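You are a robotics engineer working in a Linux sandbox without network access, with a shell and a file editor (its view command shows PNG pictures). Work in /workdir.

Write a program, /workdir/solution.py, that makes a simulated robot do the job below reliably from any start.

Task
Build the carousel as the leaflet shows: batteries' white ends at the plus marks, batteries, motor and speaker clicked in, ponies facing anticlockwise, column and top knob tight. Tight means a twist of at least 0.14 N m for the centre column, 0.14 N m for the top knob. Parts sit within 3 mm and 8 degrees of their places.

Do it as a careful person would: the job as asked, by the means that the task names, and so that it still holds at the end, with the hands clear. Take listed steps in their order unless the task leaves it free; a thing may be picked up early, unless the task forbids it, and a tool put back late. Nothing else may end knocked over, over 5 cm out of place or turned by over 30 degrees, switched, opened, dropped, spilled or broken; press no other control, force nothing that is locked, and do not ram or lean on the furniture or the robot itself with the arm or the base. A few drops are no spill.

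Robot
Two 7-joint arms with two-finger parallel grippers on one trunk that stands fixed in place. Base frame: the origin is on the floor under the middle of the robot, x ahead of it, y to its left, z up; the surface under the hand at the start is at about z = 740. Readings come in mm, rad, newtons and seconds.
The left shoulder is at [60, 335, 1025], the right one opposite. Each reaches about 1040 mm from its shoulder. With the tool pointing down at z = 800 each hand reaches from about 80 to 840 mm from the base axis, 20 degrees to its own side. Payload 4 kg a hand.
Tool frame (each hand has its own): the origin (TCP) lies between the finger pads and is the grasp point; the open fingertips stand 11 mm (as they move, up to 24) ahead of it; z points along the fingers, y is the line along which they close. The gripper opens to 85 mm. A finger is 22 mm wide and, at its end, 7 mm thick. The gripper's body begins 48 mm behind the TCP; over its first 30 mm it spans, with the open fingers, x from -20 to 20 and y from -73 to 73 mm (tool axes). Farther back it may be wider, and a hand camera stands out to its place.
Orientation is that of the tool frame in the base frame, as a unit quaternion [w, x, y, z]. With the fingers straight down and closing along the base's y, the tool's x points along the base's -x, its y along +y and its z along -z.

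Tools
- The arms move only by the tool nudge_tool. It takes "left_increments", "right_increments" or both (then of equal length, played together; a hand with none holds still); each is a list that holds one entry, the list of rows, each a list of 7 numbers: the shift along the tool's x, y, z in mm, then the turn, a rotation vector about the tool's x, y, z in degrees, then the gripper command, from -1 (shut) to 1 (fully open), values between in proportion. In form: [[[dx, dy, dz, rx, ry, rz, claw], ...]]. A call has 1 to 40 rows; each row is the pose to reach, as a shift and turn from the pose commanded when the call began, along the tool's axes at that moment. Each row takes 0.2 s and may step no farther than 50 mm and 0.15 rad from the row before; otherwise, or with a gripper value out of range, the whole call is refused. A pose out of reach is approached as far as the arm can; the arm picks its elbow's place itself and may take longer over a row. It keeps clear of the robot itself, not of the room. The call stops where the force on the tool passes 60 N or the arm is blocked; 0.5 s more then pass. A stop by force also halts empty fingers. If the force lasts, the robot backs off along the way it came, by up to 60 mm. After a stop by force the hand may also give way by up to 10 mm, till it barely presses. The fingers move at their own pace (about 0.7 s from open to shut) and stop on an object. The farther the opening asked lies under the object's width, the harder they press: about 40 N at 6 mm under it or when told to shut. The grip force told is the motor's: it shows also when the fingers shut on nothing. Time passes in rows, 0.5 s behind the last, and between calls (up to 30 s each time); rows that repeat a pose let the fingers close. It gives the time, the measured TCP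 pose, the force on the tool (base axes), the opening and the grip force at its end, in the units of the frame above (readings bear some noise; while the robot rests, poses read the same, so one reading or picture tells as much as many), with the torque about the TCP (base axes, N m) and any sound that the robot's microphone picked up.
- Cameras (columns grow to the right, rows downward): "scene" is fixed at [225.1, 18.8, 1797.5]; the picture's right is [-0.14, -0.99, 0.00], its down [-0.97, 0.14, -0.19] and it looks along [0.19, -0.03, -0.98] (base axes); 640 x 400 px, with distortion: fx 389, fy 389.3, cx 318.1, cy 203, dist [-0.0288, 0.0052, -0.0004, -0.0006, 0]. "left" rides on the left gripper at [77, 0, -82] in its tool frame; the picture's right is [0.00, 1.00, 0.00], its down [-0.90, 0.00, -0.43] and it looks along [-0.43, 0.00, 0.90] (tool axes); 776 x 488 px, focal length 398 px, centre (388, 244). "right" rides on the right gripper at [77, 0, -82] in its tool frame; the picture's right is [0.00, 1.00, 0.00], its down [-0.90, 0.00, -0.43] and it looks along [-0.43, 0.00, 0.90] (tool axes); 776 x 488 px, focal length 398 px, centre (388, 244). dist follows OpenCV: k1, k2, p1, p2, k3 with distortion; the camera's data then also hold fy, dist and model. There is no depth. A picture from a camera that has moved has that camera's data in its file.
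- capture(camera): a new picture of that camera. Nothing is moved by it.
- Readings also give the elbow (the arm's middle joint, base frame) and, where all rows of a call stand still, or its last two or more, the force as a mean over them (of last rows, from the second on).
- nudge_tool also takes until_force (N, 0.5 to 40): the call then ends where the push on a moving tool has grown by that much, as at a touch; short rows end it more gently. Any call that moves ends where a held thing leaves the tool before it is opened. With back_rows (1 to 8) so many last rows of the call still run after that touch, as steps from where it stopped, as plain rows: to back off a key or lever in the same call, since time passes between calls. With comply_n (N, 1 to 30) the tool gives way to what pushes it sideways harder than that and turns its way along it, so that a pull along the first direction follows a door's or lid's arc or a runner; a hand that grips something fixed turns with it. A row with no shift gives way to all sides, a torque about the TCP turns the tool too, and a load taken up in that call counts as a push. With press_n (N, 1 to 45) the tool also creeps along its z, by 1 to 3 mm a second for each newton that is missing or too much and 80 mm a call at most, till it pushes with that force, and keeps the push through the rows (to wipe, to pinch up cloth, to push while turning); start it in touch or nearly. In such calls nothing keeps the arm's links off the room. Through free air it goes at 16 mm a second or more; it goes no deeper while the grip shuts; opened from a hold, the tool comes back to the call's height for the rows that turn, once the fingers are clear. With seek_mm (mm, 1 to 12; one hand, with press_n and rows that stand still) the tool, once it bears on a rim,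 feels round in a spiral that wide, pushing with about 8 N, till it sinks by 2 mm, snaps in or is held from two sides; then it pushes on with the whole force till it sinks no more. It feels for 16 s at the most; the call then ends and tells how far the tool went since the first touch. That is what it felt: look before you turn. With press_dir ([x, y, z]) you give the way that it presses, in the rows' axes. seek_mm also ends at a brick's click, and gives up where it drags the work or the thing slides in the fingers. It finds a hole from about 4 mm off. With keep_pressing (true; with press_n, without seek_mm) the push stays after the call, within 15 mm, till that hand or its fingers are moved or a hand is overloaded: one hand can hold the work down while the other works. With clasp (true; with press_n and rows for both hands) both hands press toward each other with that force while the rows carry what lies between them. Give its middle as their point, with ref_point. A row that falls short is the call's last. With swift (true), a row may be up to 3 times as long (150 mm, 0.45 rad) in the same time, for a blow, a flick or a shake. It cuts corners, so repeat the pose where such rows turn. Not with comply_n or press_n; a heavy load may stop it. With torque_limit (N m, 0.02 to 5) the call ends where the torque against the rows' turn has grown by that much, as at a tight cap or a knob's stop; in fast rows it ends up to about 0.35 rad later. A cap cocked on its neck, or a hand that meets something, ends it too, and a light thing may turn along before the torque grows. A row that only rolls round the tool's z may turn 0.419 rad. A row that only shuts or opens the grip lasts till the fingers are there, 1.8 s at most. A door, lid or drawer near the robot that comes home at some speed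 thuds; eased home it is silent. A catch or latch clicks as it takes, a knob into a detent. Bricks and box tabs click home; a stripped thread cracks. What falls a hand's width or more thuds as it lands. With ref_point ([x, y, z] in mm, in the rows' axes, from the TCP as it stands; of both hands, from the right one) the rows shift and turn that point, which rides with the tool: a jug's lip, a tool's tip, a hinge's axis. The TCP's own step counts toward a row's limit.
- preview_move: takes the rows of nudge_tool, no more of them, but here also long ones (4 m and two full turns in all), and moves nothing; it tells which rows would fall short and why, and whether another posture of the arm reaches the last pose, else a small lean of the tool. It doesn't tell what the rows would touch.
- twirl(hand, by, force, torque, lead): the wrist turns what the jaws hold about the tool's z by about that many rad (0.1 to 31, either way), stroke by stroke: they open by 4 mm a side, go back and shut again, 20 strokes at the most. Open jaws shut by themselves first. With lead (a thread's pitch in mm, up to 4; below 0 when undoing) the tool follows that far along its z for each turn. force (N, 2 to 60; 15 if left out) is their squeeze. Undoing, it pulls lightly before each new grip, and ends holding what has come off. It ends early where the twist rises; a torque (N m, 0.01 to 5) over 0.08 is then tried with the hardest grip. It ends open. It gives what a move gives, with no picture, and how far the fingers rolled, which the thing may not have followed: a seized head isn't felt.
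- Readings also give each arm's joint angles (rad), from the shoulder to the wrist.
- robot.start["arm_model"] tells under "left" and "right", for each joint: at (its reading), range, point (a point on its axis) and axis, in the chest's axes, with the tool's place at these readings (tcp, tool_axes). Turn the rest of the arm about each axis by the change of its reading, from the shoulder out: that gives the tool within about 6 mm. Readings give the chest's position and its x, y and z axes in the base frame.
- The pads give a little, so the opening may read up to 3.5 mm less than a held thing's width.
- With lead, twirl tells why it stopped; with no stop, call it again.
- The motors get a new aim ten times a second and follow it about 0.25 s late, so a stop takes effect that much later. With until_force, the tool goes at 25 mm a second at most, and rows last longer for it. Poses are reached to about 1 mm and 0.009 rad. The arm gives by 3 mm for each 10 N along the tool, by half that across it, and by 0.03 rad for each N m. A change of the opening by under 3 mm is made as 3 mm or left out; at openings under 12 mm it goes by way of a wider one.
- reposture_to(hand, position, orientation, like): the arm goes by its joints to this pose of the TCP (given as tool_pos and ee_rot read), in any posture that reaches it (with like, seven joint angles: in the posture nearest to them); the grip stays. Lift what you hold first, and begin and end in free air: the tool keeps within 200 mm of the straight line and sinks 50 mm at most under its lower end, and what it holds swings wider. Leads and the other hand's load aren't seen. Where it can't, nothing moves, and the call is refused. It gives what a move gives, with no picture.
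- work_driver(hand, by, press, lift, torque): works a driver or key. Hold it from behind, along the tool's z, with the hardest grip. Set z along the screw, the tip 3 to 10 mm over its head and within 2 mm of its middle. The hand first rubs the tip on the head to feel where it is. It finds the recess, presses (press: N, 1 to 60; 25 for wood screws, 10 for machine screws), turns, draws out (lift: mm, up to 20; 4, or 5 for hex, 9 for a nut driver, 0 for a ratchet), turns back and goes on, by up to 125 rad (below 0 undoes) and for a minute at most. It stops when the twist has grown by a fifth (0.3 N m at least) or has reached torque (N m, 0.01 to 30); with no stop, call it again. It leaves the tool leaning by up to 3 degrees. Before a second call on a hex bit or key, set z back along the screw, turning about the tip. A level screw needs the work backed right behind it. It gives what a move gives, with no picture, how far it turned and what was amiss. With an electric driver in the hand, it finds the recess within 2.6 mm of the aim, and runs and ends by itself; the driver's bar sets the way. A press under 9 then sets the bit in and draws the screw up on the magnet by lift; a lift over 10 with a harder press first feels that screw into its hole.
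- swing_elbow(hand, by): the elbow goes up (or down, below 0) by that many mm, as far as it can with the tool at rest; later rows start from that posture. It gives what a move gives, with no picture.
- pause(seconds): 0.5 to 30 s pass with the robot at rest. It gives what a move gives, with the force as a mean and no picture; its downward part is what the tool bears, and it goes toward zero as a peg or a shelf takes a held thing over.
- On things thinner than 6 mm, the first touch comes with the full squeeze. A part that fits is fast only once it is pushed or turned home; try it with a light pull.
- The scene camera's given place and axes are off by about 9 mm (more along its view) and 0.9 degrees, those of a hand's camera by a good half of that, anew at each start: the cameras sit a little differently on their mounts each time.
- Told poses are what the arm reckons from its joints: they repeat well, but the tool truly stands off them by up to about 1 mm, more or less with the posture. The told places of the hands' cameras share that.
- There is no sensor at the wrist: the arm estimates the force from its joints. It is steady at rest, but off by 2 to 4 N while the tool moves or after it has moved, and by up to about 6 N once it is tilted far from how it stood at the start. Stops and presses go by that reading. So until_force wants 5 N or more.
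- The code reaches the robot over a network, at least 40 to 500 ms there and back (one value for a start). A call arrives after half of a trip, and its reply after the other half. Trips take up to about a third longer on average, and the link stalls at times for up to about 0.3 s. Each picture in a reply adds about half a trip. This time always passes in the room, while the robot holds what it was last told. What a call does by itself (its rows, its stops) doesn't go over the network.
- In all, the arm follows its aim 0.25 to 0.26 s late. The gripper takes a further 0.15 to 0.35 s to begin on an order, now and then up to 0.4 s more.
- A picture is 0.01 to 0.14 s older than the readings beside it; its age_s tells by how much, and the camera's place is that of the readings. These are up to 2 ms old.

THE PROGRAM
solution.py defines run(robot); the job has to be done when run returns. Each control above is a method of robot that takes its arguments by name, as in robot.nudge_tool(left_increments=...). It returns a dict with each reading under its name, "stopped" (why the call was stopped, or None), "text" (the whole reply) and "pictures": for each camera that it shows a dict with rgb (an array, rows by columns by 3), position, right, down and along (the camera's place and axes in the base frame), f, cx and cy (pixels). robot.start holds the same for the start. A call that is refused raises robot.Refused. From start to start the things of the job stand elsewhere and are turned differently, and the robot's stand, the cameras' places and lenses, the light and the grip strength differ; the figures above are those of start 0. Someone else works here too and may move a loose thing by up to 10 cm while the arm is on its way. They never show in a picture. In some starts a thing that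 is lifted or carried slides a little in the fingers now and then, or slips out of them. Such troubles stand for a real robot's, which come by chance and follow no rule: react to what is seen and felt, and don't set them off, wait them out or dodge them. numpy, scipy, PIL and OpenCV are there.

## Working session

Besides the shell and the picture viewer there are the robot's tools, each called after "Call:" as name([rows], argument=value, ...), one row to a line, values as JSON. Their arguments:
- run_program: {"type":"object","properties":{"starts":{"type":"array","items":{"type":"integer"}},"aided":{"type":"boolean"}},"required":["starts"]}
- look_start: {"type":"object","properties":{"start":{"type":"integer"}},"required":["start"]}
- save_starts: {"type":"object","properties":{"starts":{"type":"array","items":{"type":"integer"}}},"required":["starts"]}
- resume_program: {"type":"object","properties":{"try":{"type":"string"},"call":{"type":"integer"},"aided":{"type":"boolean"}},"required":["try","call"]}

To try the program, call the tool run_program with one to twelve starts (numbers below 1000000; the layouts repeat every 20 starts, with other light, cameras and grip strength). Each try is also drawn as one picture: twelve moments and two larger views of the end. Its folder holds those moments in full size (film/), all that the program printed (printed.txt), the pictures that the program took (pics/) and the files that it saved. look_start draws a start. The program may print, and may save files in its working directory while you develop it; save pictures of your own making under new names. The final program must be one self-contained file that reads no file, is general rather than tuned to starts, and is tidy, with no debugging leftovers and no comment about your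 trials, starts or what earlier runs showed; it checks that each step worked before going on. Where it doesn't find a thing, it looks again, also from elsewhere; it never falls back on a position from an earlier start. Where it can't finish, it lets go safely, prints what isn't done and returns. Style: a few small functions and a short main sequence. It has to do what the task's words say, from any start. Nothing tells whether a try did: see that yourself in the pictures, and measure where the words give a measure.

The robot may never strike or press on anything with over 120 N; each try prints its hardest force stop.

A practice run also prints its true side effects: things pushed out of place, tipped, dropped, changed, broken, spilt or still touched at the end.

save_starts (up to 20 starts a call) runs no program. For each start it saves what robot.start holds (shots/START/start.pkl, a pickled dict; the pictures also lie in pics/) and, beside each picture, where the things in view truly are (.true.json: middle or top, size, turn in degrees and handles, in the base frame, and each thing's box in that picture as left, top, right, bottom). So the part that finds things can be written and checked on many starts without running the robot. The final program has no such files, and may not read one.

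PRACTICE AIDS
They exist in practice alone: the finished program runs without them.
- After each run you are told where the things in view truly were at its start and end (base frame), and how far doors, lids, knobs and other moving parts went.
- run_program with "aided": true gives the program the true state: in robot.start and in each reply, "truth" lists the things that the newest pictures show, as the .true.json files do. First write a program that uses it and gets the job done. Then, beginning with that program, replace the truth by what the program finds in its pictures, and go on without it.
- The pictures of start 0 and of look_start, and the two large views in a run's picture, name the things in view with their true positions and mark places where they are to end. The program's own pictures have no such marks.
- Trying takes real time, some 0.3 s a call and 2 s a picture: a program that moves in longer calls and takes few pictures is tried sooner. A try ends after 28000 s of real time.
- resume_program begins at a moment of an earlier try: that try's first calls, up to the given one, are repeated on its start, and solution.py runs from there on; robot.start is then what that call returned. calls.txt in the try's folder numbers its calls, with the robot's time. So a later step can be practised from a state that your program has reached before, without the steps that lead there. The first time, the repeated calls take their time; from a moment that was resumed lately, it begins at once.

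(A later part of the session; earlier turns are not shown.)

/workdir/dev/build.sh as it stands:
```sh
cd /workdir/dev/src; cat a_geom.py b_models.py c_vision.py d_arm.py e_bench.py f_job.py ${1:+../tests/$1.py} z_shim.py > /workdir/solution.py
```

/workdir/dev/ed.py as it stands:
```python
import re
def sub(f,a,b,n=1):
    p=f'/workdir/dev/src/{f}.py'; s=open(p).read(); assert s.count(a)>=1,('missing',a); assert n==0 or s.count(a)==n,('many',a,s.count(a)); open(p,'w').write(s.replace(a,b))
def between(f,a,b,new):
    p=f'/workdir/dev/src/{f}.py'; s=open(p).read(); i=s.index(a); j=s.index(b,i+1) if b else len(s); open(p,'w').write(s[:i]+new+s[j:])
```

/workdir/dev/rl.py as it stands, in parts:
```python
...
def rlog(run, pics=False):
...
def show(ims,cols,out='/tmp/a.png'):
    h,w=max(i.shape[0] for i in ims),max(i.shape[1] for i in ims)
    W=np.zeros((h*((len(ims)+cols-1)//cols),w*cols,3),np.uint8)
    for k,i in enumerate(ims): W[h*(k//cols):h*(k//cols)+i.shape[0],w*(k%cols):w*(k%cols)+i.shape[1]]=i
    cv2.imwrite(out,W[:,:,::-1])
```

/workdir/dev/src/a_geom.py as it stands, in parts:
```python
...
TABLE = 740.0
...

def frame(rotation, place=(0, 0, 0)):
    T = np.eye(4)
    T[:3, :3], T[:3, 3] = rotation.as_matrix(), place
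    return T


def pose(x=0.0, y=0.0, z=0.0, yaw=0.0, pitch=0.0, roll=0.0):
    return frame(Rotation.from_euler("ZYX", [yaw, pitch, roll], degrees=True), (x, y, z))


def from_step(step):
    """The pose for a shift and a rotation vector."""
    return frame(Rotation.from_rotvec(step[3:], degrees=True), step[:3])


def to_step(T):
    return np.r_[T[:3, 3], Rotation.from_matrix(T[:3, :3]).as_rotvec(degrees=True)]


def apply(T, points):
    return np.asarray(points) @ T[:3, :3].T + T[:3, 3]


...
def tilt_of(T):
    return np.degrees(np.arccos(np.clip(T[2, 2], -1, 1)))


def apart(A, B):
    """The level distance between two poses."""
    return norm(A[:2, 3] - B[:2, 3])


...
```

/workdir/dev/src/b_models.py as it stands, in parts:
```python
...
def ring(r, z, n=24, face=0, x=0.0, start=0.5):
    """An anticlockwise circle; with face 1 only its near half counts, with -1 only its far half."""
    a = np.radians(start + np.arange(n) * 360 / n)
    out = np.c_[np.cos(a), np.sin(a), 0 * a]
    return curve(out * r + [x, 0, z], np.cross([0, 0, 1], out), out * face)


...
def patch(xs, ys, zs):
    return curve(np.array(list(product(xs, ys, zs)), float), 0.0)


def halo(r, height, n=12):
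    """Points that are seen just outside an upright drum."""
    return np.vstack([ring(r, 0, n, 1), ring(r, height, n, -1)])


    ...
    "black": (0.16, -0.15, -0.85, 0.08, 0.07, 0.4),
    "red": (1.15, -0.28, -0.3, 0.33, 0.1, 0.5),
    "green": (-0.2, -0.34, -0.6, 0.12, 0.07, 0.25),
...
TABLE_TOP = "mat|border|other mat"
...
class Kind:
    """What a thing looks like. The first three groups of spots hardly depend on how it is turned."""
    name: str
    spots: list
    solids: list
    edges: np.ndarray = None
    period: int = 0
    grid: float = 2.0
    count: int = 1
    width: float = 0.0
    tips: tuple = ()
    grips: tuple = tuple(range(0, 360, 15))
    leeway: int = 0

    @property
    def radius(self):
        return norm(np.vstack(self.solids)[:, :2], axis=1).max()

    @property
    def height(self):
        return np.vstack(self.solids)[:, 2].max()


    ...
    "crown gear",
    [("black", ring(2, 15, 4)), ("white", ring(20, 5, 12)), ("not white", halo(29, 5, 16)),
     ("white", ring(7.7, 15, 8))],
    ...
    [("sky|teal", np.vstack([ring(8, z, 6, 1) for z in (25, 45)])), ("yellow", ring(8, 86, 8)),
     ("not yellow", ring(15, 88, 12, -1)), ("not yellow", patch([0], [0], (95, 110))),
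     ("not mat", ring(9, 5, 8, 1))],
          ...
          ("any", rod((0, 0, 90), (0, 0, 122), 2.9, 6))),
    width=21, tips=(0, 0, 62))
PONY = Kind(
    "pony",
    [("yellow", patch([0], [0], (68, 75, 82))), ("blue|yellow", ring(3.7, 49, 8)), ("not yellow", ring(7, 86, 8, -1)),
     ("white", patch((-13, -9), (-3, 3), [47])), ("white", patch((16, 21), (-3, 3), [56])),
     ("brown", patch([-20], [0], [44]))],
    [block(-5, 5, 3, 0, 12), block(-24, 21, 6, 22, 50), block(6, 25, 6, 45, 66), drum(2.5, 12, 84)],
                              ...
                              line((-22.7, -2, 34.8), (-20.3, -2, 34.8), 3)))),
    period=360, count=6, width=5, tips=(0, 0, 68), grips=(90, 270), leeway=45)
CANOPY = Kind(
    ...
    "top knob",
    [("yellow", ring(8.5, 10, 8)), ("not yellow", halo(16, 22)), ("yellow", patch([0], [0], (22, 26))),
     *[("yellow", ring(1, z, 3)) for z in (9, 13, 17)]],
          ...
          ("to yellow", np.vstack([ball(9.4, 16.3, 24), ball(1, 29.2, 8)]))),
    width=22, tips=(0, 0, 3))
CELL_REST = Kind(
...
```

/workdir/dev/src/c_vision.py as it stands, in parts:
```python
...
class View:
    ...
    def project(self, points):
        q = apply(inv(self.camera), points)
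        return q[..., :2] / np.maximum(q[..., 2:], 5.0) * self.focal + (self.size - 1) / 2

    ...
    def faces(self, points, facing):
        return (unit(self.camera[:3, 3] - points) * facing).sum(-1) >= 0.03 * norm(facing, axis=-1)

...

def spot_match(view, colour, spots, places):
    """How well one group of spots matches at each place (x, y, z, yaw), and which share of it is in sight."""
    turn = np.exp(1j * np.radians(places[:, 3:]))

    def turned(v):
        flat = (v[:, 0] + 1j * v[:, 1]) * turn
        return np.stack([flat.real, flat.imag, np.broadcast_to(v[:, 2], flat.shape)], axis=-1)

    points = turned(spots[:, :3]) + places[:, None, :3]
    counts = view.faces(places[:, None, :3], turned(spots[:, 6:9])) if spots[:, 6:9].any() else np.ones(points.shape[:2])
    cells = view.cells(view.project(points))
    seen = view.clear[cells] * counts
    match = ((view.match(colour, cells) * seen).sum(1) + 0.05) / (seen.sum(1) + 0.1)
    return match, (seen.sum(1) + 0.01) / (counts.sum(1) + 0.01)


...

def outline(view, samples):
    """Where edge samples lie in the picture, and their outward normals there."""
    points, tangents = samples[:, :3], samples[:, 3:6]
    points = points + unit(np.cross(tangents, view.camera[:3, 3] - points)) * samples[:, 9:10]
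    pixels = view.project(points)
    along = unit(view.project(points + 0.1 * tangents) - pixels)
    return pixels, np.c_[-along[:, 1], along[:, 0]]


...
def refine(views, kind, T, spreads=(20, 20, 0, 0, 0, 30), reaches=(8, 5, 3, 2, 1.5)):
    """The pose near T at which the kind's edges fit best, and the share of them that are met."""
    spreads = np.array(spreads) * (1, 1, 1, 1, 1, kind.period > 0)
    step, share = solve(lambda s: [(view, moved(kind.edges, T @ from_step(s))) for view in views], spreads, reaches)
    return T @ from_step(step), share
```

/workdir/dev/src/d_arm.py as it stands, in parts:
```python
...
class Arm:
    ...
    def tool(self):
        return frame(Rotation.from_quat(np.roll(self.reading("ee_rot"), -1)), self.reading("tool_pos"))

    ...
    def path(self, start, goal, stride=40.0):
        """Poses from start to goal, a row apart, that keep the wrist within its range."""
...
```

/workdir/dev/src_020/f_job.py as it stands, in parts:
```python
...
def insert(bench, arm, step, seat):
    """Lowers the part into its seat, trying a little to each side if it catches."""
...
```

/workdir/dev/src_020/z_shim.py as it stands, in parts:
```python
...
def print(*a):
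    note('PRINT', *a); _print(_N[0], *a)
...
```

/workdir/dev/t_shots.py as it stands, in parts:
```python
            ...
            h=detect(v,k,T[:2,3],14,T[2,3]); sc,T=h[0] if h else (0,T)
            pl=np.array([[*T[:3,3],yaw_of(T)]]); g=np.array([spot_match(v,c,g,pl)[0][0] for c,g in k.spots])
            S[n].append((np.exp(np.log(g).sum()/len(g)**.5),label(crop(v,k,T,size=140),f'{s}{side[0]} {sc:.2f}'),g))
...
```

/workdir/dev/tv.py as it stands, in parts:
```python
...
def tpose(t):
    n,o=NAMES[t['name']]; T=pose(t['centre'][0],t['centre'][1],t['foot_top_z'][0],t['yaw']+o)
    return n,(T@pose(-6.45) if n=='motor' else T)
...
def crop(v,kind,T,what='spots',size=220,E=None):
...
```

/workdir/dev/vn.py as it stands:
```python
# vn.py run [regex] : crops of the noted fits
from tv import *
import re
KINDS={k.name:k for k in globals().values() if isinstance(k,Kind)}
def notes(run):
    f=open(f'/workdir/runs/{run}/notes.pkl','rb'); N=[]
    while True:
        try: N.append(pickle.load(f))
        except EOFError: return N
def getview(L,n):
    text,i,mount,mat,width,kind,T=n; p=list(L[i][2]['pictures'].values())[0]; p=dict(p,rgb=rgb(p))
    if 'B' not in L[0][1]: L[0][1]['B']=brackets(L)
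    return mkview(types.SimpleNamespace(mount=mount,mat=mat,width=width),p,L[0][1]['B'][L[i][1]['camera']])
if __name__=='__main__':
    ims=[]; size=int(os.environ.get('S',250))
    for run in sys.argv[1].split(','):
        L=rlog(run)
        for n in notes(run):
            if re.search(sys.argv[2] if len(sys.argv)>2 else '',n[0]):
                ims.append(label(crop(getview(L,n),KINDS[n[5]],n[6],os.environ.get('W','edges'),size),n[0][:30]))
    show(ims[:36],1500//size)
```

```bash
cd /workdir/dev; cat > /tmp/e.py <<'E'
import sys; sys.path.insert(0,'/workdir/dev')
from ed import *
between('a_geom','def frame(','def pose(','''def frame(rotation, place=(0, 0, 0)):
    T = np.tile(np.eye(4), np.shape(place)[:-1] + (1, 1))
    T[..., :3, :3], T[..., :3, 3] = rotation.as_matrix(), place
    return T


''')
between('a_geom','def from_step(','def to_step(','''def lattice(xs, ys, zs):
    """Unturned poses at all these places."""
    return frame(Rotation.identity(), np.stack(np.meshgrid(xs, ys, zs), axis=-1).reshape(-1, 3))


def about(pivot, T):
    """The motion T, turning about a point other than the origin."""
    return pose(*pivot) @ T @ inv(pose(*pivot))


def from_step(step):
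    """The pose for a shift and a rotation vector."""
    return frame(Rotation.from_rotvec(step[..., 3:], degrees=True), step[..., :3])


''')
between('c_vision','def spot_match(','def outline(','''def spot_match(views, colour, spots, poses):
    """How well one group of spots matches at each pose, and which share of it is in sight."""
    def turned(vectors):
        return np.tensordot(poses[:, :3, :3], vectors, (2, 1)).swapaxes(1, 2)

    places = poses[:, None, :3, 3]
    points, match, seen, due = turned(spots[:, :3]) + places, 0, 0, 0
    for view in views:
        counts = view.faces(places, turned(spots[:, 6:9])) if spots[:, 6:9].any() else np.ones(points.shape[:2])
        cells = view.cells(view.project(points))
        clear = view.clear[cells] * counts
        match, seen, due = match + (view.match(colour, cells) * clear).sum(1), seen + clear.sum(1), due + counts.sum(1)
    return (match + 0.05) / (seen + 0.1), (seen + 0.01) / (due + 0.01)


def rate(views, spots, poses, floor=0.0):
    """Scores poses from 0 to 1, dropping those at which a group of spots matches under the floor."""
    total, sight = np.zeros(len(poses)), np.zeros(len(poses))
    for colour, group in spots:
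        match, seen = spot_match(views, colour, group, poses)
        keep = match >= floor
        poses, total, sight = poses[keep], (total + np.log(match))[keep], (sight + seen)[keep]
    return poses, np.exp(total / len(spots) ** 0.5) * np.minimum(1, 0.2 + sight / len(spots))


def likeness(view, kind, T):
    return rate([view], kind.spots, T[None])[1][0]


def best_of(poses, scores, number):
    order = np.argsort(-scores)[:number]
    return poses[order], scores[order]


def varied(poses, motions):
    """Each pose with each of the motions."""
    return (poses[:, None] @ motions).reshape(-1, 4, 4)


def polish(view, kind, T):
    """The middle of the best-scoring poses near this one."""
    for scale in (1.0, 0.5, 0.25):
        shifts = np.arange(-2, 3) * scale * kind.grid / 2
        turns = np.degrees(shifts / kind.radius) * 1.5 if kind.period else [0]
        steps = np.array(list(product(shifts, shifts, [0], [0], [0], turns)))
        _, scores = rate([view], kind.spots, T @ from_step(steps))
        T = T @ from_step(np.average(steps, axis=0, weights=np.exp(40 * (scores - scores.max()))))
    return scores.max(), T


def on_table(view, kind, T):
    """A factor that favours hits with the table top around them."""
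    match, _ = spot_match([view], TABLE_TOP, ring(kind.radius + 10, 0), T[None])
    return 1.0 if kind is PONY else 0.6 + 0.4 * min(1.0, match[0] / 0.7)


def detect(view, kind, centre, span, z=TABLE):
    """The likeliest upright poses of a kind within a square round the centre, best first, each with its score."""
    steps = np.arange(-span, span + 1, kind.grid)
    poses = lattice(centre[0] + steps, centre[1] + steps, z)
    poses = poses[view.clear[view.cells(view.project(poses[:, :3, 3] + kind.spots[0][1][:, :3].mean(0)))] > 0]
    poses, _ = best_of(*rate([view], kind.spots[:3], poses, 0.25), 3000)
    turns = np.arange(0, kind.period or 1, min(15, 1.5 * np.degrees(kind.grid / kind.radius)))
    poses = varied(poses, [pose(yaw=turn) for turn in turns])
    poses, scores = best_of(*rate([view], kind.spots[3:] + kind.spots[:3], poses, 0.1), 3000)
    found = []
    while len(poses) and len(found) < kind.count + 2 and scores[0] > 0.1:
        found.append(polish(view, kind, poses[0]))
        others = apart(poses, poses[0]) > 0.55 * kind.radius + 4
        poses, scores = poses[others], scores[others]
    return sorted(found, key=lambda hit: -hit[0])


def detect_fallen(views, kind, centre, span, rivals):
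    """The likeliest pose, at any height and tilt, of a part that is none of its rivals, and its score."""
    random, spots = np.random.default_rng(0), kind.core or kind.spots
    pivot, middle = spots[0][1][:, :3].mean(0), pose(z=kind.height / 2)
    steps = np.arange(-span, span + 1, max(3, kind.grid))
    poses = lattice(centre[0] + steps, centre[1] + steps, np.arange(TABLE + 2, centre[2] + 40, 3)) @ pose(*-pivot)
    poses, scores = best_of(*rate(views, spots[:1 if kind.core else 3], poses, 0.4), 1000)
    turns = Rotation.from_quat(random.normal(size=(1000, 4)) * (1 if kind.core else (0.1, 0.1, 1, 1)))
    motions = about(pivot, frame(turns, np.zeros((1000, 3))))
    for scale in np.geomspace(1.5, 0.15, 12):
        poses = varied(poses, motions)
        for rival in rivals:
            poses = poses[norm((poses @ middle - rival @ middle)[:, :3, 3], axis=1) > 14]
        poses, scores = best_of(*rate(views, spots[1:] + spots[:1], poses, 0.03), 300)
        motions = about(middle[:3, 3], from_step(random.normal(size=(100, 6)) * (1, 1, 1.5, 3, 3, 20) * scale))
    return (scores[0], poses[0]) if len(poses) else (0.0, np.eye(4))


''')
sub('a_geom','return norm(A[:2, 3] - B[:2, 3])','return norm((A - B)[..., :2, 3], axis=-1)')
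sub('b_models','''    leeway: int = 0
''','''    leeway: int = 0
    core: list = None
''')
sub('b_models','''def halo(''','''def spine(*heights):
    return patch([0], [0], heights)


def halo(''')
sub('b_models','patch([0], [0], (95, 110))','spine(95, 110)'); sub('b_models','patch([0], [0], (68, 75, 82))','spine(68, 75, 82)'); sub('b_models','patch([0], [0], (22, 26))','spine(22, 26)')
sub('b_models','grips=(90, 270), leeway=45)','''grips=(90, 270), leeway=45,
    core=[("yellow", spine(6)), ("yellow", spine(14, 20)), ("yellow", spine(66, 74, 82)),
          ("yellow", patch((-3.5, 3.5), [0], (2, 9))), ("not yellow", spine(-5, 38, 44, 89)),
          ("white|grey", np.vstack([patch((-12, 10), [0], (32, 41)), patch((15, 21), [0], [54])])),
          ("blue", patch([0], (-5, 5), [46])), ("brown", np.vstack([patch([-21], [0], (38, 44)), patch([8], [0], [56])]))])''')
sub('b_models','width=21, tips=(0, 0, 62))','''width=21, tips=(0, 0, 62),
    core=[("yellow", spine(5)), ("sky|teal", spine(25, 45, 65)), ("yellow", ring(7, 85, 6)), ("yellow", ring(7, 3, 6)),
          ("sky|teal", np.vstack([ring(7, 25, 6), ring(7, 65, 6)]))])''')
sub('b_models','width=22, tips=(0, 0, 3))','''width=22, tips=(0, 0, 3),
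    core=[("yellow", ring(3, 11, 3)), ("yellow", ring(9.5, 1, 12)), ("yellow", spine(24, 28)),
          ("not yellow", np.vstack([ring(10, 28, 8), spine(-4, -7)]))])''')
sub('b_models','''    "red": (''','''    "grey": (0.19, -0.2, -0.3, 0.05, 0.05, 0.25),
    "red": (''')
sub('b_models','[("black", ring(2, 15, 4))','[("black|grey", ring(2, 15, 4))')
E
python /tmp/e.py; sed -i 's/pl=np.array(\[\[\*T\[:3,3\],yaw_of(T)\]\])/pl=T[None]/; s/spot_match(v,/spot_match([v],/' t_det.py t_shots.py; cat > t_fall.py <<'E'
from vn import *
ims=[]
for run,cases in (('024_start11',((0,'pony'),(1,'pony'),(2,'top knob'))),('024_start154',((0,'pony'),(1,'pony'),(3,'centre column')))):
    L=rlog(run); N=[n for n in notes(run) if 'orbit' in n[0]]
    for j,name in cases:
        V=[getview(L,n) for n in N[4*j:4*j+4]]; kind=KINDS[name]; c=np.mean([v.tool[:3,3] for v in V],0); c[2]=790
        tr={tuple(t['centre']):t for n in N[4*j:4*j+4] for t in L[n[1]][2]['truth'] if t['name']==name}.values()
        rivals=[tpose(t)[1] for t in tr if t['tilt']<10]
        for _ in range(sum(t['tilt']>=10 for t in tr)):
            t0=time.time(); sc,T=detect_fallen(V,kind,c,150,rivals); rivals.append(T)
            T2,sh=refine(V,kind,T,(3,3,3,5,5,10),(5,3,2,1.5))
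            mid=apply(T2,(0,0,kind.height/2)); t=min(tr,key=lambda t:norm(t['centre']-mid))
            print(run,name,'%.0fs'%(time.time()-t0),round(sc,2),round(sh,2),to_step(inv(T)@T2),mid-t['centre'],round(tilt_of(T2)),t['tilt'],np.array([spot_match(V,c_,g,T2[None])[0][0] for c_,g in kind.core]))
            ims+=[crop(v,kind,T2,'edges',185) for v in V]
        print('   none left',detect_fallen(V,kind,c,150,rivals)[0])
show(ims,8)
E
python t_fall.py
```

```text
024_start11 pony 7s 0.53 0.53 [-1.5  -0.36 -0.48 -0.93 -1.76  6.22] [ 1.71 -0.75  0.93] 74 77 [0.98 0.75 0.98 0.93 0.99 0.63 0.24 0.47]
024_start11 pony 7s 0.5 0.57 [ 4.38 -1.97 -2.01 -2.87 -6.64  6.85] [ 3.32 -3.72  1.57] 73 77 [0.91 0.97 0.9  0.69 0.99 0.74 0.18 0.76]
   none left 0.26992411103537534
024_start11 pony 6s 0.61 0.52 [ 0.28  0.43 -0.42  0.75 -2.25  1.03] [1.29 2.51 1.46] 74 77 [0.98 0.75 0.95 0.98 0.99 0.67 0.38 0.84]
024_start11 pony 6s 0.56 0.48 [-1.24 -0.4  -1.11 -0.64 -2.49  4.61] [ 3.2  -0.92 -0.02] 73 77 [0.93 0.84 0.99 0.83 0.99 0.63 0.24 0.64]
   none left 0.36613463238043453
   none left 0.8210554967390756
024_start154 pony 7s 0.27 0.59 [-3.32 -0.48 -1.04 -1.42 -3.74  2.59] [-0.92 -0.09  0.2 ] 74 77 [0.41 0.59 0.72 0.59 0.99 0.56 0.46 0.63]
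024_start154 pony 7s 0.12 0.25 [-0.43  1.38  0.91 -2.01  4.81  3.61] [ 130.39 -105.31   47.31] 41 77 [0.8  0.18 0.5  0.52 0.98 0.5  0.5  0.5 ]
024_start154 pony 7s 0.11 0.2 [-0.56 -0.31  0.49  0.66  0.12  0.53] [ 102.09 -100.95   71.48] 82 77 [0.05 0.97 0.5  0.93 0.97 0.5  0.5  0.5 ]
   none left 0.11456237668266357
024_start154 pony 7s 0.89 0.62 [-1.16  5.44  0.27  2.99  0.57  8.34] [-0.33 -0.58 -0.35] 91 93 [0.98 0.99 1.   0.98 0.99 0.93 0.7  0.59]
024_start154 pony 7s 0.67 0.6 [-0.62 -0.74  0.82  0.26  0.36 -6.22] [-0.37  0.2   0.63] 88 90 [0.75 0.96 1.   0.86 0.99 0.93 0.75 0.49]
024_start154 pony 6s 0.37 0.61 [ -0.81   0.18  -2.52  13.45   1.39 -15.61] [-0.52 -0.54 -0.76] 92 93 [0.98 0.99 1.   0.98 0.99 0.9  0.67 0.59]
   none left 0.3311672540578939
024_start154 centre column 9s 0.35 0.17 [ 6.32 -5.6   0.61 -1.51 -3.76  0.  ] [ 12.89 -32.03  -6.83] 98 90 [0.26 0.59 0.54 0.31 0.49]
   none left 0.3433172191825094
```

View /tmp/a.png

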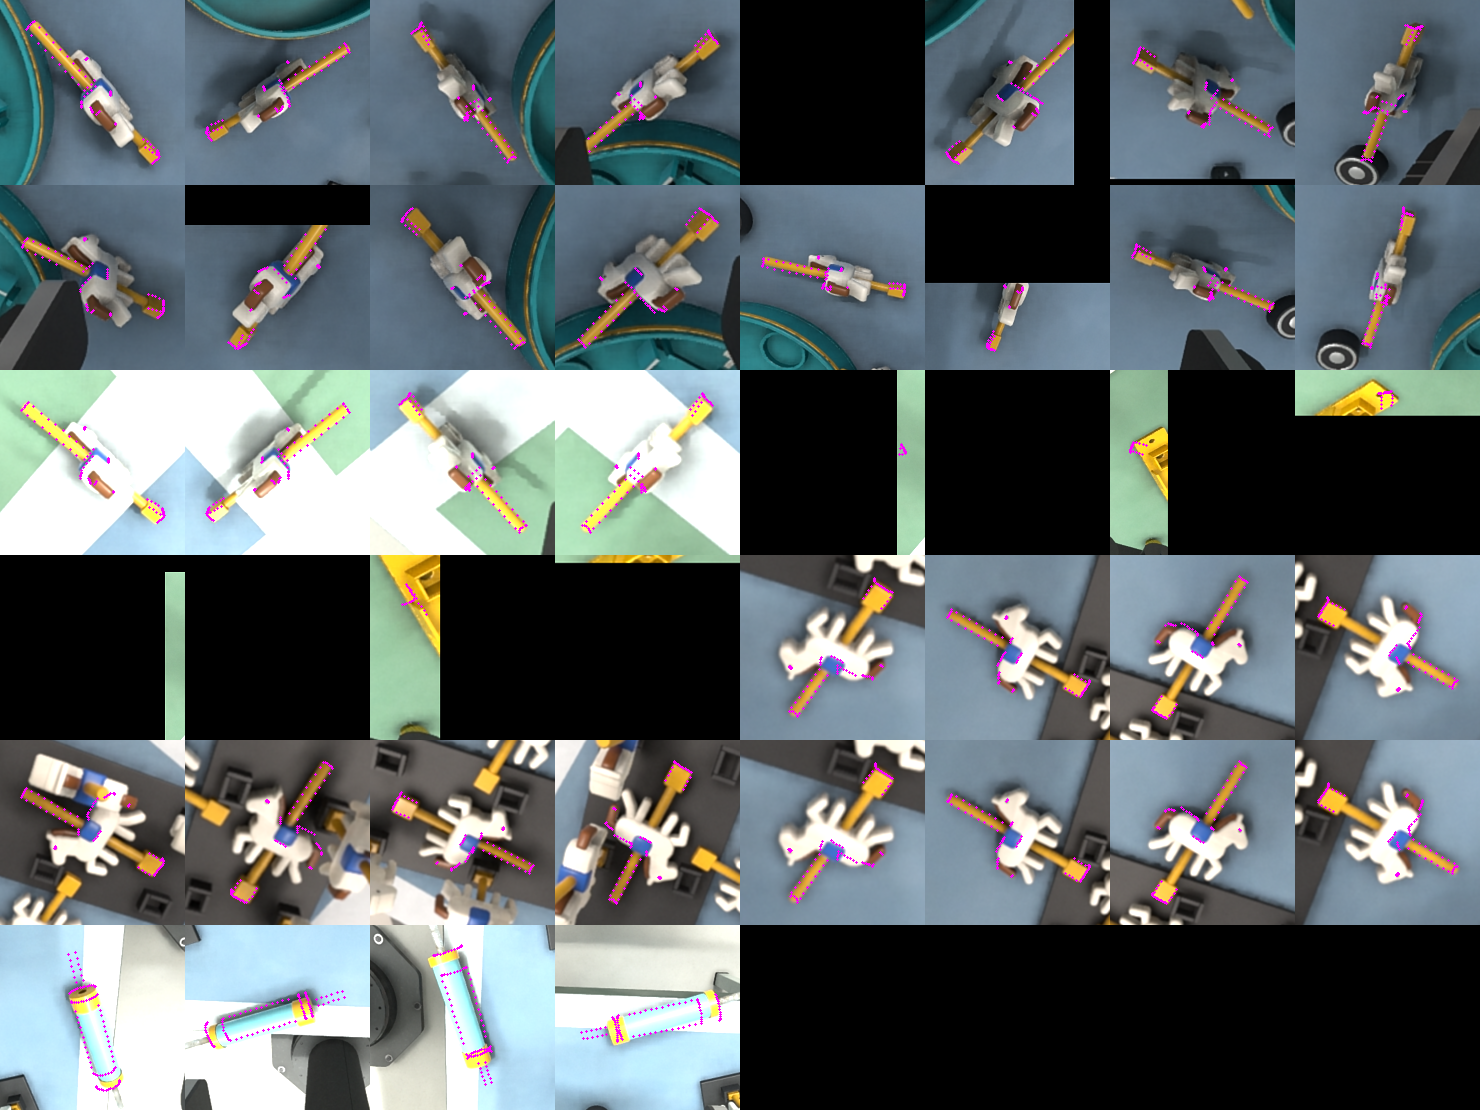

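```bash
cd /workdir/dev; ls; wc -l src/*; cat build.sh; cat src/a_geom.py src/b_models.py
```

```text
build.sh
colstat.py
data.py
ed.py
g1.pkl
geo.py
geo2.py
lg.py
lib0.py
mfit.py
mont.py
pfit.py
refit.py
rl.py
sift_cal.py
slides.py
src
src_015
src_020
t_cal.py
t_det.py
t_fake.py
t_fall.py
t_hold.py
t_shots.py
tests
tv.py
vn.py
   80 src/a_geom.py
  323 src/b_models.py
  245 src/c_vision.py
  118 src/d_arm.py
  204 src/e_bench.py
  335 src/f_job.py
   43 src/z_shim.py
 1348 total
cd /workdir/dev/src; cat a_geom.py b_models.py c_vision.py d_arm.py e_bench.py f_job.py ${1:+../tests/$1.py} z_shim.py > /workdir/solution.py
"""Builds the toy carousel with two arms, guided by the hand cameras.

Lengths are in mm, angles in degrees and forces in N. Poses are 4 x 4 matrices in the robot's base frame.
Each part has its origin at the middle of its underside, with z up.
"""
from copy import copy
from dataclasses import dataclass, replace
from itertools import product

import cv2
import numpy as np
from numpy.linalg import inv, norm
from scipy.spatial.transform import Rotation

TABLE = 740.0


class Trouble(Exception):
    """A step did not work out."""


# ---------------------------------------------------------------- poses

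def frame(rotation, place=(0, 0, 0)):
    T = np.tile(np.eye(4), np.shape(place)[:-1] + (1, 1))
    T[..., :3, :3], T[..., :3, 3] = rotation.as_matrix(), place
    return T


def pose(x=0.0, y=0.0, z=0.0, yaw=0.0, pitch=0.0, roll=0.0):
    return frame(Rotation.from_euler("ZYX", [yaw, pitch, roll], degrees=True), (x, y, z))


def lattice(xs, ys, zs):
    """Unturned poses at all these places."""
    return frame(Rotation.identity(), np.stack(np.meshgrid(xs, ys, zs), axis=-1).reshape(-1, 3))


def about(pivot, T):
    """The motion T, turning about a point other than the origin."""
    return pose(*pivot) @ T @ inv(pose(*pivot))


def from_step(step):
    """The pose for a shift and a rotation vector."""
    return frame(Rotation.from_rotvec(step[..., 3:], degrees=True), step[..., :3])


def to_step(T):
    return np.r_[T[:3, 3], Rotation.from_matrix(T[:3, :3]).as_rotvec(degrees=True)]


def apply(T, points):
    return np.asarray(points) @ T[:3, :3].T + T[:3, 3]


def unit(v):
    return v / np.maximum(norm(v, axis=-1, keepdims=True), 1e-9)


def heading(v):
    return np.degrees(np.arctan2(v[1], v[0]))


def yaw_of(T):
    return heading(T[:2, 0])


def tilt_of(T):
    return np.degrees(np.arccos(np.clip(T[2, 2], -1, 1)))


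def apart(A, B):
    """The level distance between two poses."""
    return norm((A - B)[..., :2, 3], axis=-1)


DOWN = pose(pitch=180)


# ---------------------------------------------------------------- shapes
# A curve is an array of samples: point, tangent, the way it faces (zero: all ways), radius of a rod round it.
# A solid is the array of the corners of a convex body.

def curve(points, tangents, facing=0.0, radius=0.0):
    zero = np.zeros_like(points, float)
    return np.c_[points, zero + tangents, zero + facing, zero[:, 0] + radius]


def ring(r, z, n=24, face=0, x=0.0, start=0.5):
    """An anticlockwise circle; with face 1 only its near half counts, with -1 only its far half."""
    a = np.radians(start + np.arange(n) * 360 / n)
    out = np.c_[np.cos(a), np.sin(a), 0 * a]
    return curve(out * r + [x, 0, z], np.cross([0, 0, 1], out), out * face)


def line(a, b, n=4, radius=0.0, facing=0.0):
    a, b = np.array(a, float), np.array(b, float)
    return curve(np.linspace(a, b, n + 2)[1:-1], unit(b - a), facing, radius)


def rod(a, b, radius, n=8):
    """Both outlines of a cylinder."""
    return np.vstack([line(a, b, n, radius), line(b, a, n, radius)])


def ball(radius, z, n):
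    """The far half of a sphere's outline."""
    return np.c_[ring(0, z, n, -1)[:, :9], np.full(n, radius)]


def polygon(corners, z, face=0, pitch=2.0):
    corners = np.c_[corners, np.full(len(corners), z)]
    return np.vstack([line(a, b, max(1, int(norm(b - a) / pitch) - 1), facing=face * np.cross(unit(b - a), [0, 0, 1]))
                      for a, b in zip(corners, np.roll(corners, -1, axis=0))])


def oblong(x0, x1, half, z, face=0, pitch=2.0):
    return polygon([(x0, -half), (x1, -half), (x1, half), (x0, half)], z, face, pitch)


def hexagon(flats, z, start=0):
    return polygon(ring(flats / 3 ** 0.5, z, 6, start=start)[:, :2], z, pitch=1.2)


def patch(xs, ys, zs):
    return curve(np.array(list(product(xs, ys, zs)), float), 0.0)


def spine(*heights):
    return patch([0], [0], heights)


def halo(r, height, n=12):
    """Points that are seen just outside an upright drum."""
    return np.vstack([ring(r, 0, n, 1), ring(r, height, n, -1)])


def moved(samples, *poses):
    return np.vstack([np.c_[apply(T, samples[:, :3]), samples[:, 3:6] @ T[:3, :3].T,
                            samples[:, 6:9] @ T[:3, :3].T, samples[:, 9:]] for T in poses])


def drum(r, z0, z1):
    n = max(8, int(r / 2))
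    return np.vstack([ring(r, z0, n), ring(r, z1, n)])[:, :3]


def block(x0, x1, half, z0, z1):
    return patch((x0, x1), (-half, half), (z0, z1))[:, :3]


# ---------------------------------------------------------------- the kit
# Colours are told against the blue mat: log(red / green), log(blue / green), log(brightness), then their spreads.

COLOURS = {
    "mat": (0.0, -0.01, -0.15, 0.06, 0.05, 0.4),
    "border": (0.14, -0.11, 0.2, 0.03, 0.025, 0.35),
    "other mat": (-0.04, -0.3, -0.2, 0.06, 0.05, 0.3),
    "teal": (-0.95, -0.08, -0.55, 0.42, 0.08, 0.6),
    "sheen": (-0.15, -0.125, -0.05, 0.15, 0.035, 0.5),
    "white": (0.2, -0.2, 0.4, 0.04, 0.035, 0.35),
    "cream": (0.235, -0.3, 0.45, 0.06, 0.05, 0.35),
    "silver": (0.15, -0.14, 0.3, 0.06, 0.05, 0.35),
    "black": (0.16, -0.15, -0.85, 0.08, 0.07, 0.4),
    "grey": (0.19, -0.2, -0.3, 0.05, 0.05, 0.25),
    "red": (1.15, -0.28, -0.3, 0.33, 0.1, 0.5),
    "green": (-0.2, -0.34, -0.6, 0.12, 0.07, 0.25),
    "yellow": (0.44, -1.15, -0.25, 0.1, 0.35, 0.5),
    "sky": (-0.28, -0.08, 0.05, 0.08, 0.05, 0.4),
    "blue": (-0.2, 0.42, -0.35, 0.17, 0.19, 0.5),
    "brown": (0.57, -0.46, -0.5, 0.14, 0.12, 0.5),
    "dot": (0.8, -0.2, -0.4, 0.24, 0.07, 0.5),
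}
TABLE_TOP = "mat|border|other mat"
# How red, green, blue, log(red / green) and log(blue / green) change across an edge.
CHANGES = {
    "any": (0, 0, 0, 0, 0),
    "lighter": (1, 1, 1, 0, 0),
    "darker": (-1, -1, -1, 0, 0),
    "to red": (0, -1, -1, 0, 0),
    "from red": (0, 1, 1, 0, 0),
    "to teal": (-1, 1, 1, 0, 0),
    "from teal": (1, 0, 0, 0, 0),
    "to brown": (0, 0, 0, 1, 0),
    "to green": (0, 0, 0, 0, -1),
    "to yellow": (0, 0, 0, 0, -1),
    "from yellow": (0, 0, 0, 0, 1),
}
SIXTHS = [pose(yaw=60 * k) for k in range(6)]
BAYS = [pose(y=43), pose(y=-43)]
PLUSES = [pose(21, 63, 4.2), pose(21, -63, 4.2)]


@dataclass(eq=False)
class Kind:
    """What a thing looks like. The first three groups of spots hardly depend on how it is turned."""
    name: str
    spots: list
    solids: list
    edges: np.ndarray = None
    period: int = 0
    grid: float = 2.0
    count: int = 1
    width: float = 0.0
    tips: tuple = ()
    grips: tuple = tuple(range(0, 360, 15))
    leeway: int = 0
    core: list = None

    @property
    def radius(self):
        return norm(np.vstack(self.solids)[:, :2], axis=1).max()

    @property
    def height(self):
        return np.vstack(self.solids)[:, 2].max()


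def edges(*groups):
    """Joins curves, each with the change of colour from its outer (right) side to its inner side."""
    return np.vstack([np.c_[samples, np.tile(unit(CHANGES[change]), (len(samples), 1))] for change, samples in groups])


def plus_outline():
    arm = np.vstack([line((2, -2, 0), (8, -2, 0), 3), line((8, -2, 0), (8, 2, 0), 1), line((8, 2, 0), (2, 2, 0), 3)])
    return moved(arm, *[pose(yaw=90 * k) for k in range(4)])


def cell_end(x):
    """The outline of a battery's end: its upper arc if it faces away, else its lower arc."""
    arc = ring(7, 0, 24, start=7.5)
    arc = arc[arc[:, 0] > 4]
    arc[:, 6:9] = (0, 0, 1)
    return moved(arc, pose(x, 0, 7, pitch=90), pose(x, 0, 7, pitch=-90))


def flanks(*curves):
    """Curves as they are seen from a pony's right side, and their mirror images for its left side."""
    right = np.vstack(curves)
    right[:, 6:9] = (0, -1, 0)
    return np.vstack([right, right * (1, -1, 1, -1, 1, -1, 1, -1, 1, 1)])


BASE = Kind(
    "base",
    [("teal|sheen", ring(40, 10, 7)), ("teal|sheen", np.vstack([ring(76, 4, 24, 1), ring(74, 24, 24, -1)])),
     ("not teal", halo(84, 26, 24)), ("not teal", moved(patch((-27.4, 27.6), (-3, 3), [18]), *BAYS)),
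     ("white|silver", moved(ring(3, 0, 4, start=0), *PLUSES))],
    [drum(80, 0, 4), drum(6, 0, 44), drum(3, 44, 56),
     *[apply(pose(yaw=a), block(77, 80, 11, 0, 26)) for a in range(0, 360, 15)]],
    edges(("from teal", moved(plus_outline(), *PLUSES)), ("from teal", hexagon(10, 44, 30)),
          ("from teal", moved(np.vstack([oblong(-28.5, -26.3, 6, 19), oblong(26.5, 28.7, 6, 19)]), *BAYS)),
          ("to teal", ring(80, 25.7, 80, -1)), ("darker", ring(77, 25.7, 80)),
          ("lighter", ring(16.7, 9, x=-50)), ("darker", ring(14.55, 9, x=-50))),
    period=360, grid=5, width=10, tips=(0, 0, 31), grips=(30, 90, 150, 210, 270, 330))
BATTERY = Kind(
    "battery",
    [("green", ring(2, 7, 3)), ("green", ring(5, 7, 6)), ("not green", ring(30, 7, 8)),
     ("green", patch((-22, -14), (-3, 3), [12])), ("green", patch([7.5], (-4, 4), [12.5])),
     ("white", patch((12.5, 21), (-3, 3), [13])),
     ("not green", patch((-20, -5), (-12, 12), [7])), ("not white", patch([17], (-12, 12), [7]))],
    [block(-25, 25, 7, 0, 14)],
    edges(("to green", np.vstack([rod((-26, 0, 7), (11, 0, 7), 7, 12), moved(cell_end(24.8), pose(yaw=180))])),
          ("lighter", np.vstack([rod((10, 0, 7), (24, 0, 7), 7.1, 5), cell_end(23.45)])),
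          ("lighter", moved(ring(7, 0, 30, 1), pose(9.75, 0, 7, pitch=90)))),
    period=360, count=2, width=14, tips=(0, 0, 3), grips=(0, 180))
SPEAKER = Kind(
    "speaker",
    [("black", ring(7.8, 12, 8)), ("silver", ring(2, 13, 4)), ("silver", ring(11.4, 12, 12)),
     ("not black", halo(20, 12))],
    [drum(14, 0, 12)],
    edges(("darker", ring(14, 11.5, 40, -1)), ("darker", ring(13.85, 0, 24, 1)), ("lighter", ring(12.5, 11.9, 32)),
          ("darker", ring(10.6, 11.9, 32)), ("lighter", ring(5.1, 11.4, 16))),
    width=28, tips=(0, 0, 6.5))
MOTOR = Kind(
    "motor",
    [("dot", ring(0.8, 15, 3)), ("not dot", ring(4.8, 15, 8)), ("not red|cream|yellow", ring(7, 15, 8)),
     ("silver", patch((5, 8, 11), (-4, 4), [15])), ("black", patch([-6], (-1, 1), [14.5])),
     ("white|silver", patch((21, 23), [0], [8])), ("not white", patch([22], (-7, 7), [8]))],
    [block(-9, 16.3, 10, 0, 15), block(16.3, 25, 3, 4, 11)],
    edges(("to red", ring(2.75, 15, 16)), ("lighter", oblong(-2.9, 16.2, 6.8, 15)),
          ("lighter", rod((19, 0, 7.5), (25, 0, 7.5), 3, 4))),
    period=360, width=20, tips=(3.75, 0, 6), grips=(0, 180))
GEAR = Kind(
    "crown gear",
    [("black|grey", ring(2, 15, 4)), ("white", ring(20, 5, 12)), ("not white", halo(29, 5, 16)),
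     ("white", ring(7.7, 15, 8))],
    [drum(24.4, 0, 5), drum(9.3, 0, 15)],
    edges(("lighter", ring(24.4, 5, 40, -1)), ("lighter", ring(9.3, 15)), ("darker", hexagon(10.5, 15))),
    period=60, width=18.6, tips=(0, 0, 7))
TURNTABLE = Kind(
    "turntable",
    [("cream", ring(32, 4, 7)), ("cream", ring(66, 4, 17)), ("not cream", halo(76, 4, 24)),
     ("red", ring(72.5, 4, 24)), ("red", moved(patch([54], (-6.5, 6.5), [11]), *SIXTHS)),
     ("cream", moved(patch([54], (-17, 17), [6]), *SIXTHS))],
    [drum(75, 0, 14), drum(13, 0, 16)],
    edges(("to brown", np.vstack([ring(75, 4.2, 80, -1), ring(75, 0, 80, 1)])), ("from red", ring(70, 4.2, 80)),
          ("darker", hexagon(10.5, 16)), ("lighter", ring(13, 16)),
          ("to red", moved(np.vstack([oblong(48.1, 59.9, 7.9, 14, -1, 3), oblong(48.1, 59.9, 7.9, 4.2, 1, 3)]), *SIXTHS))),
    period=60, grid=4, width=26, tips=(0, 0, 7))
COLUMN = Kind(
    "centre column",
    [("sky|teal", np.vstack([ring(8, z, 6, 1) for z in (25, 45)])), ("yellow", ring(8, 86, 8)),
     ("not yellow", ring(15, 88, 12, -1)), ("not yellow", spine(95, 110)),
     ("not mat", ring(9, 5, 8, 1))],
    [drum(11, 0, 87), drum(3, 87, 123)],
    edges(("to yellow", np.vstack([ring(11, 87, 32, -1), ring(11, 81, 32, 1), ring(11, 0, 32, 1)])),
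          ("from yellow", ring(10, 14, 24, 1)), ("to teal", rod((0, 0, 14), (0, 0, 76), 10, 12)),
          ("any", rod((0, 0, 90), (0, 0, 122), 2.9, 6))),
    width=21, tips=(0, 0, 62),
    core=[("yellow", spine(5)), ("sky|teal", spine(25, 45, 65)), ("yellow", ring(7, 85, 6)), ("yellow", ring(7, 3, 6)),
          ("sky|teal", np.vstack([ring(7, 25, 6), ring(7, 65, 6)]))])
PONY = Kind(
    "pony",
    [("yellow", spine(68, 75, 82)), ("blue|yellow", ring(3.7, 49, 8)), ("not yellow", ring(7, 86, 8, -1)),
     ("white", patch((-13, -9), (-3, 3), [47])), ("white", patch((16, 21), (-3, 3), [56])),
     ("brown", patch([-20], [0], [44]))],
    [block(-5, 5, 3, 0, 12), block(-24, 21, 6, 22, 50), block(6, 25, 6, 45, 66), drum(2.5, 12, 84)],
    edges(("to yellow", np.vstack([ring(2.5, 84, 12, -1), rod((0, 0, 50), (0, 0, 85), 2.5), oblong(-5, 5, 3, 0, 1, 0.8)])),
          ("to yellow", flanks(line((5, -3, 0), (5, -1, 12)), line((-5, -1, 12), (-5, -3, 0)))),
          ("darker", np.vstack([line((4.2, -6, 49), (4.2, 6, 49)), line((-5.35, 6, 49), (-5.35, -6, 49))])),
          ("darker", flanks(line((-5, -6, 40.9), (4, -6, 40.9), 5), moved(ring(0.6, 56.5, 8), pose(16, -6)))),
          ("lighter", flanks(line((-5, 4.15, 47.1), (-17, 4.15, 47.1), 6, 2))),
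          ("to brown", flanks(line((-17, 2, 46.7), (-22, 2, 45), 5), line((-22.3, 2, 44), (-22.3, -2, 44), 3),
                              line((-22.7, -2, 34.8), (-20.3, -2, 34.8), 3)))),
    period=360, count=6, width=5, tips=(0, 0, 68), grips=(90, 270), leeway=45,
    core=[("yellow", spine(6)), ("yellow", spine(14, 20)), ("yellow", spine(66, 74, 82)),
          ("yellow", patch((-3.5, 3.5), [0], (2, 9))), ("not yellow", spine(-5, 38, 44, 89)),
          ("white|grey", np.vstack([patch((-12, 10), [0], (32, 41)), patch((15, 21), [0], [54])])),
          ("blue", patch([0], (-5, 5), [46])), ("brown", np.vstack([patch([-21], [0], (38, 44)), patch([8], [0], [56])]))])
CANOPY = Kind(
    "canopy",
    [("red", ring(8, 40, 6)), ("not mat", ring(68, 11, 16)), ("not red", halo(81, 10, 24)),
     ("red", moved(patch((35, 65), (-6, 6), [17]), *[pose(yaw=15) @ T for T in SIXTHS])),
     ("cream", moved(patch((35, 65), (-6, 6), [17]), *[pose(yaw=45) @ T for T in SIXTHS]))],
    [drum(75, 0, 18), drum(50, 10, 28), drum(12, 28, 40)],
    edges(("any", np.vstack([ring(12, 40), ring(75, 10, 60, -1, start=3), ring(75, 0, 60, 1, start=3)])),
          ("darker", ring(3.4, 40, 12)),
          ("to red", moved(line((16, 0, 26.9), (76, 0, 9.7), 9), *SIXTHS)),
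          ("from red", moved(line((16, 0, 26.9), (76, 0, 9.7), 9), *[pose(yaw=30) @ T for T in SIXTHS]))),
    period=60, grid=4, width=24, tips=(0, 0, 30))
COLLAR = Kind(
    "collar",
    [("cream", ring(6.8, 8, 8)), ("not cream", halo(14, 8)), ("not cream", ring(1, 8, 3))],
    [drum(10, 0, 8)],
    edges(("any", np.vstack([ring(9.9, 8, 40), ring(9.9, 0, 40, 1), ring(3.5, 8, 16)]))),
    width=20, tips=(0, 0, 2))
KNOB = Kind(
    "top knob",
    [("yellow", ring(8.5, 10, 8)), ("not yellow", halo(16, 22)), ("yellow", spine(22, 26)),
     *[("yellow", ring(1, z, 3)) for z in (9, 13, 17)]],
    [drum(11, 0, 13), drum(9, 13, 30)],
    edges(("to yellow", np.vstack([ring(10.9, 0, 40, 1), rod((0, 0, 0), (0, 0, 13), 11.1, 5)])),
          ("to yellow", np.vstack([ball(9.4, 16.3, 24), ball(1, 29.2, 8)]))),
    width=22, tips=(0, 0, 3),
    core=[("yellow", ring(3, 11, 3)), ("yellow", ring(9.5, 1, 12)), ("yellow", spine(24, 28)),
          ("not yellow", np.vstack([ring(10, 28, 8), spine(-4, -7)]))])
CELL_REST = Kind(
    "cell rest",
    [("black", ring(12, 4, 5)), ("black", ring(27, 4, 12)), ("not black", ring(53, 2, 16)),
     ("black", oblong(-31, 31, 26, 4, pitch=10)), ("not black", oblong(-41, 41, 36, 2, pitch=12))],
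    [block(-36, 36, 31, 0, 4), *[drum(2, 0, 10) + (x, y, 0) for x in (-29, -11, 11, 29) for y in (-22, 22)]],
    period=180, grid=5)
PONY_STAND = Kind(
    "pony stand",
    [("black|white", ring(15, 5, 5)), ("black|white", ring(34, 5, 12)), ("not black", ring(108, 2, 16)),
     ("black", oblong(-86, 86, 35, 5, pitch=12)), ("not black", oblong(-99, 99, 47, 2, pitch=12))],
    [block(-92, 92, 40, 0, 5), *[block(-8, 8, 6, 0, 14) + (x, y, 0) for x in (-66, 0, 66) for y in (-25, 25)]],
    period=180, grid=6)
LEAFLET = Kind(
    "leaflet",
    [("white", patch([3], [0], [5])), ("mat", patch([-9], [0], [0])), ("not mat", patch((10, 20, 30), [0], [30])),
     ("white", line((3, -215, 5), (3, 215, 5), 24)), ("not white", line((-8, -215, 0), (-8, 215, 0), 24)),
     ("not mat", patch([10], (-200, 200), [20])), ("not white", patch([3], (-222, 222), [5]))],
    [block(x, 270 - x, 212, 0, 2 * x + 30) for x in range(0, 135, 15)], period=360, grid=6)
PARTS = [BASE, TURNTABLE, CANOPY, PONY, COLUMN, GEAR, BATTERY, SPEAKER, KNOB, COLLAR, MOTOR]
FIXTURES = [LEAFLET, CELL_REST, PONY_STAND]


@dataclass(eq=False)
class Step:
    """A part's seat, told against the part in sight below it (the anchor), and how far above it the way is free."""
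    kind: Kind
    anchor: Kind
    seat: np.ndarray
    entry: float
    slack: float
    fastening: str = ""


STEPS = [
    *[Step(BATTERY, BASE, bay @ pose(z=7.8), 15, 6.5, "click") for bay in BAYS],
    Step(SPEAKER, BASE, pose(-50, 0, 4), 9, 3.3, "click"),
    Step(MOTOR, BASE, pose(43.75, 0, 4, yaw=180), 12, 4.5, "click"),
    Step(GEAR, BASE, pose(z=15, yaw=30), 45, 6),
    Step(TURNTABLE, BASE, pose(z=30, yaw=30), 30, 6),
    Step(COLUMN, TURNTABLE, pose(z=16), 14, 7, "screw"),
    *[Step(PONY, TURNTABLE, socket @ pose(54, 0, 4, yaw=90), 14, 5) for socket in SIXTHS],
    Step(CANOPY, TURNTABLE, pose(z=82, yaw=30), 44, 5),
    Step(COLLAR, CANOPY, pose(z=40), 22, 5),
    Step(KNOB, CANOPY, pose(z=48), 14, 7.5, "screw"),
]
```

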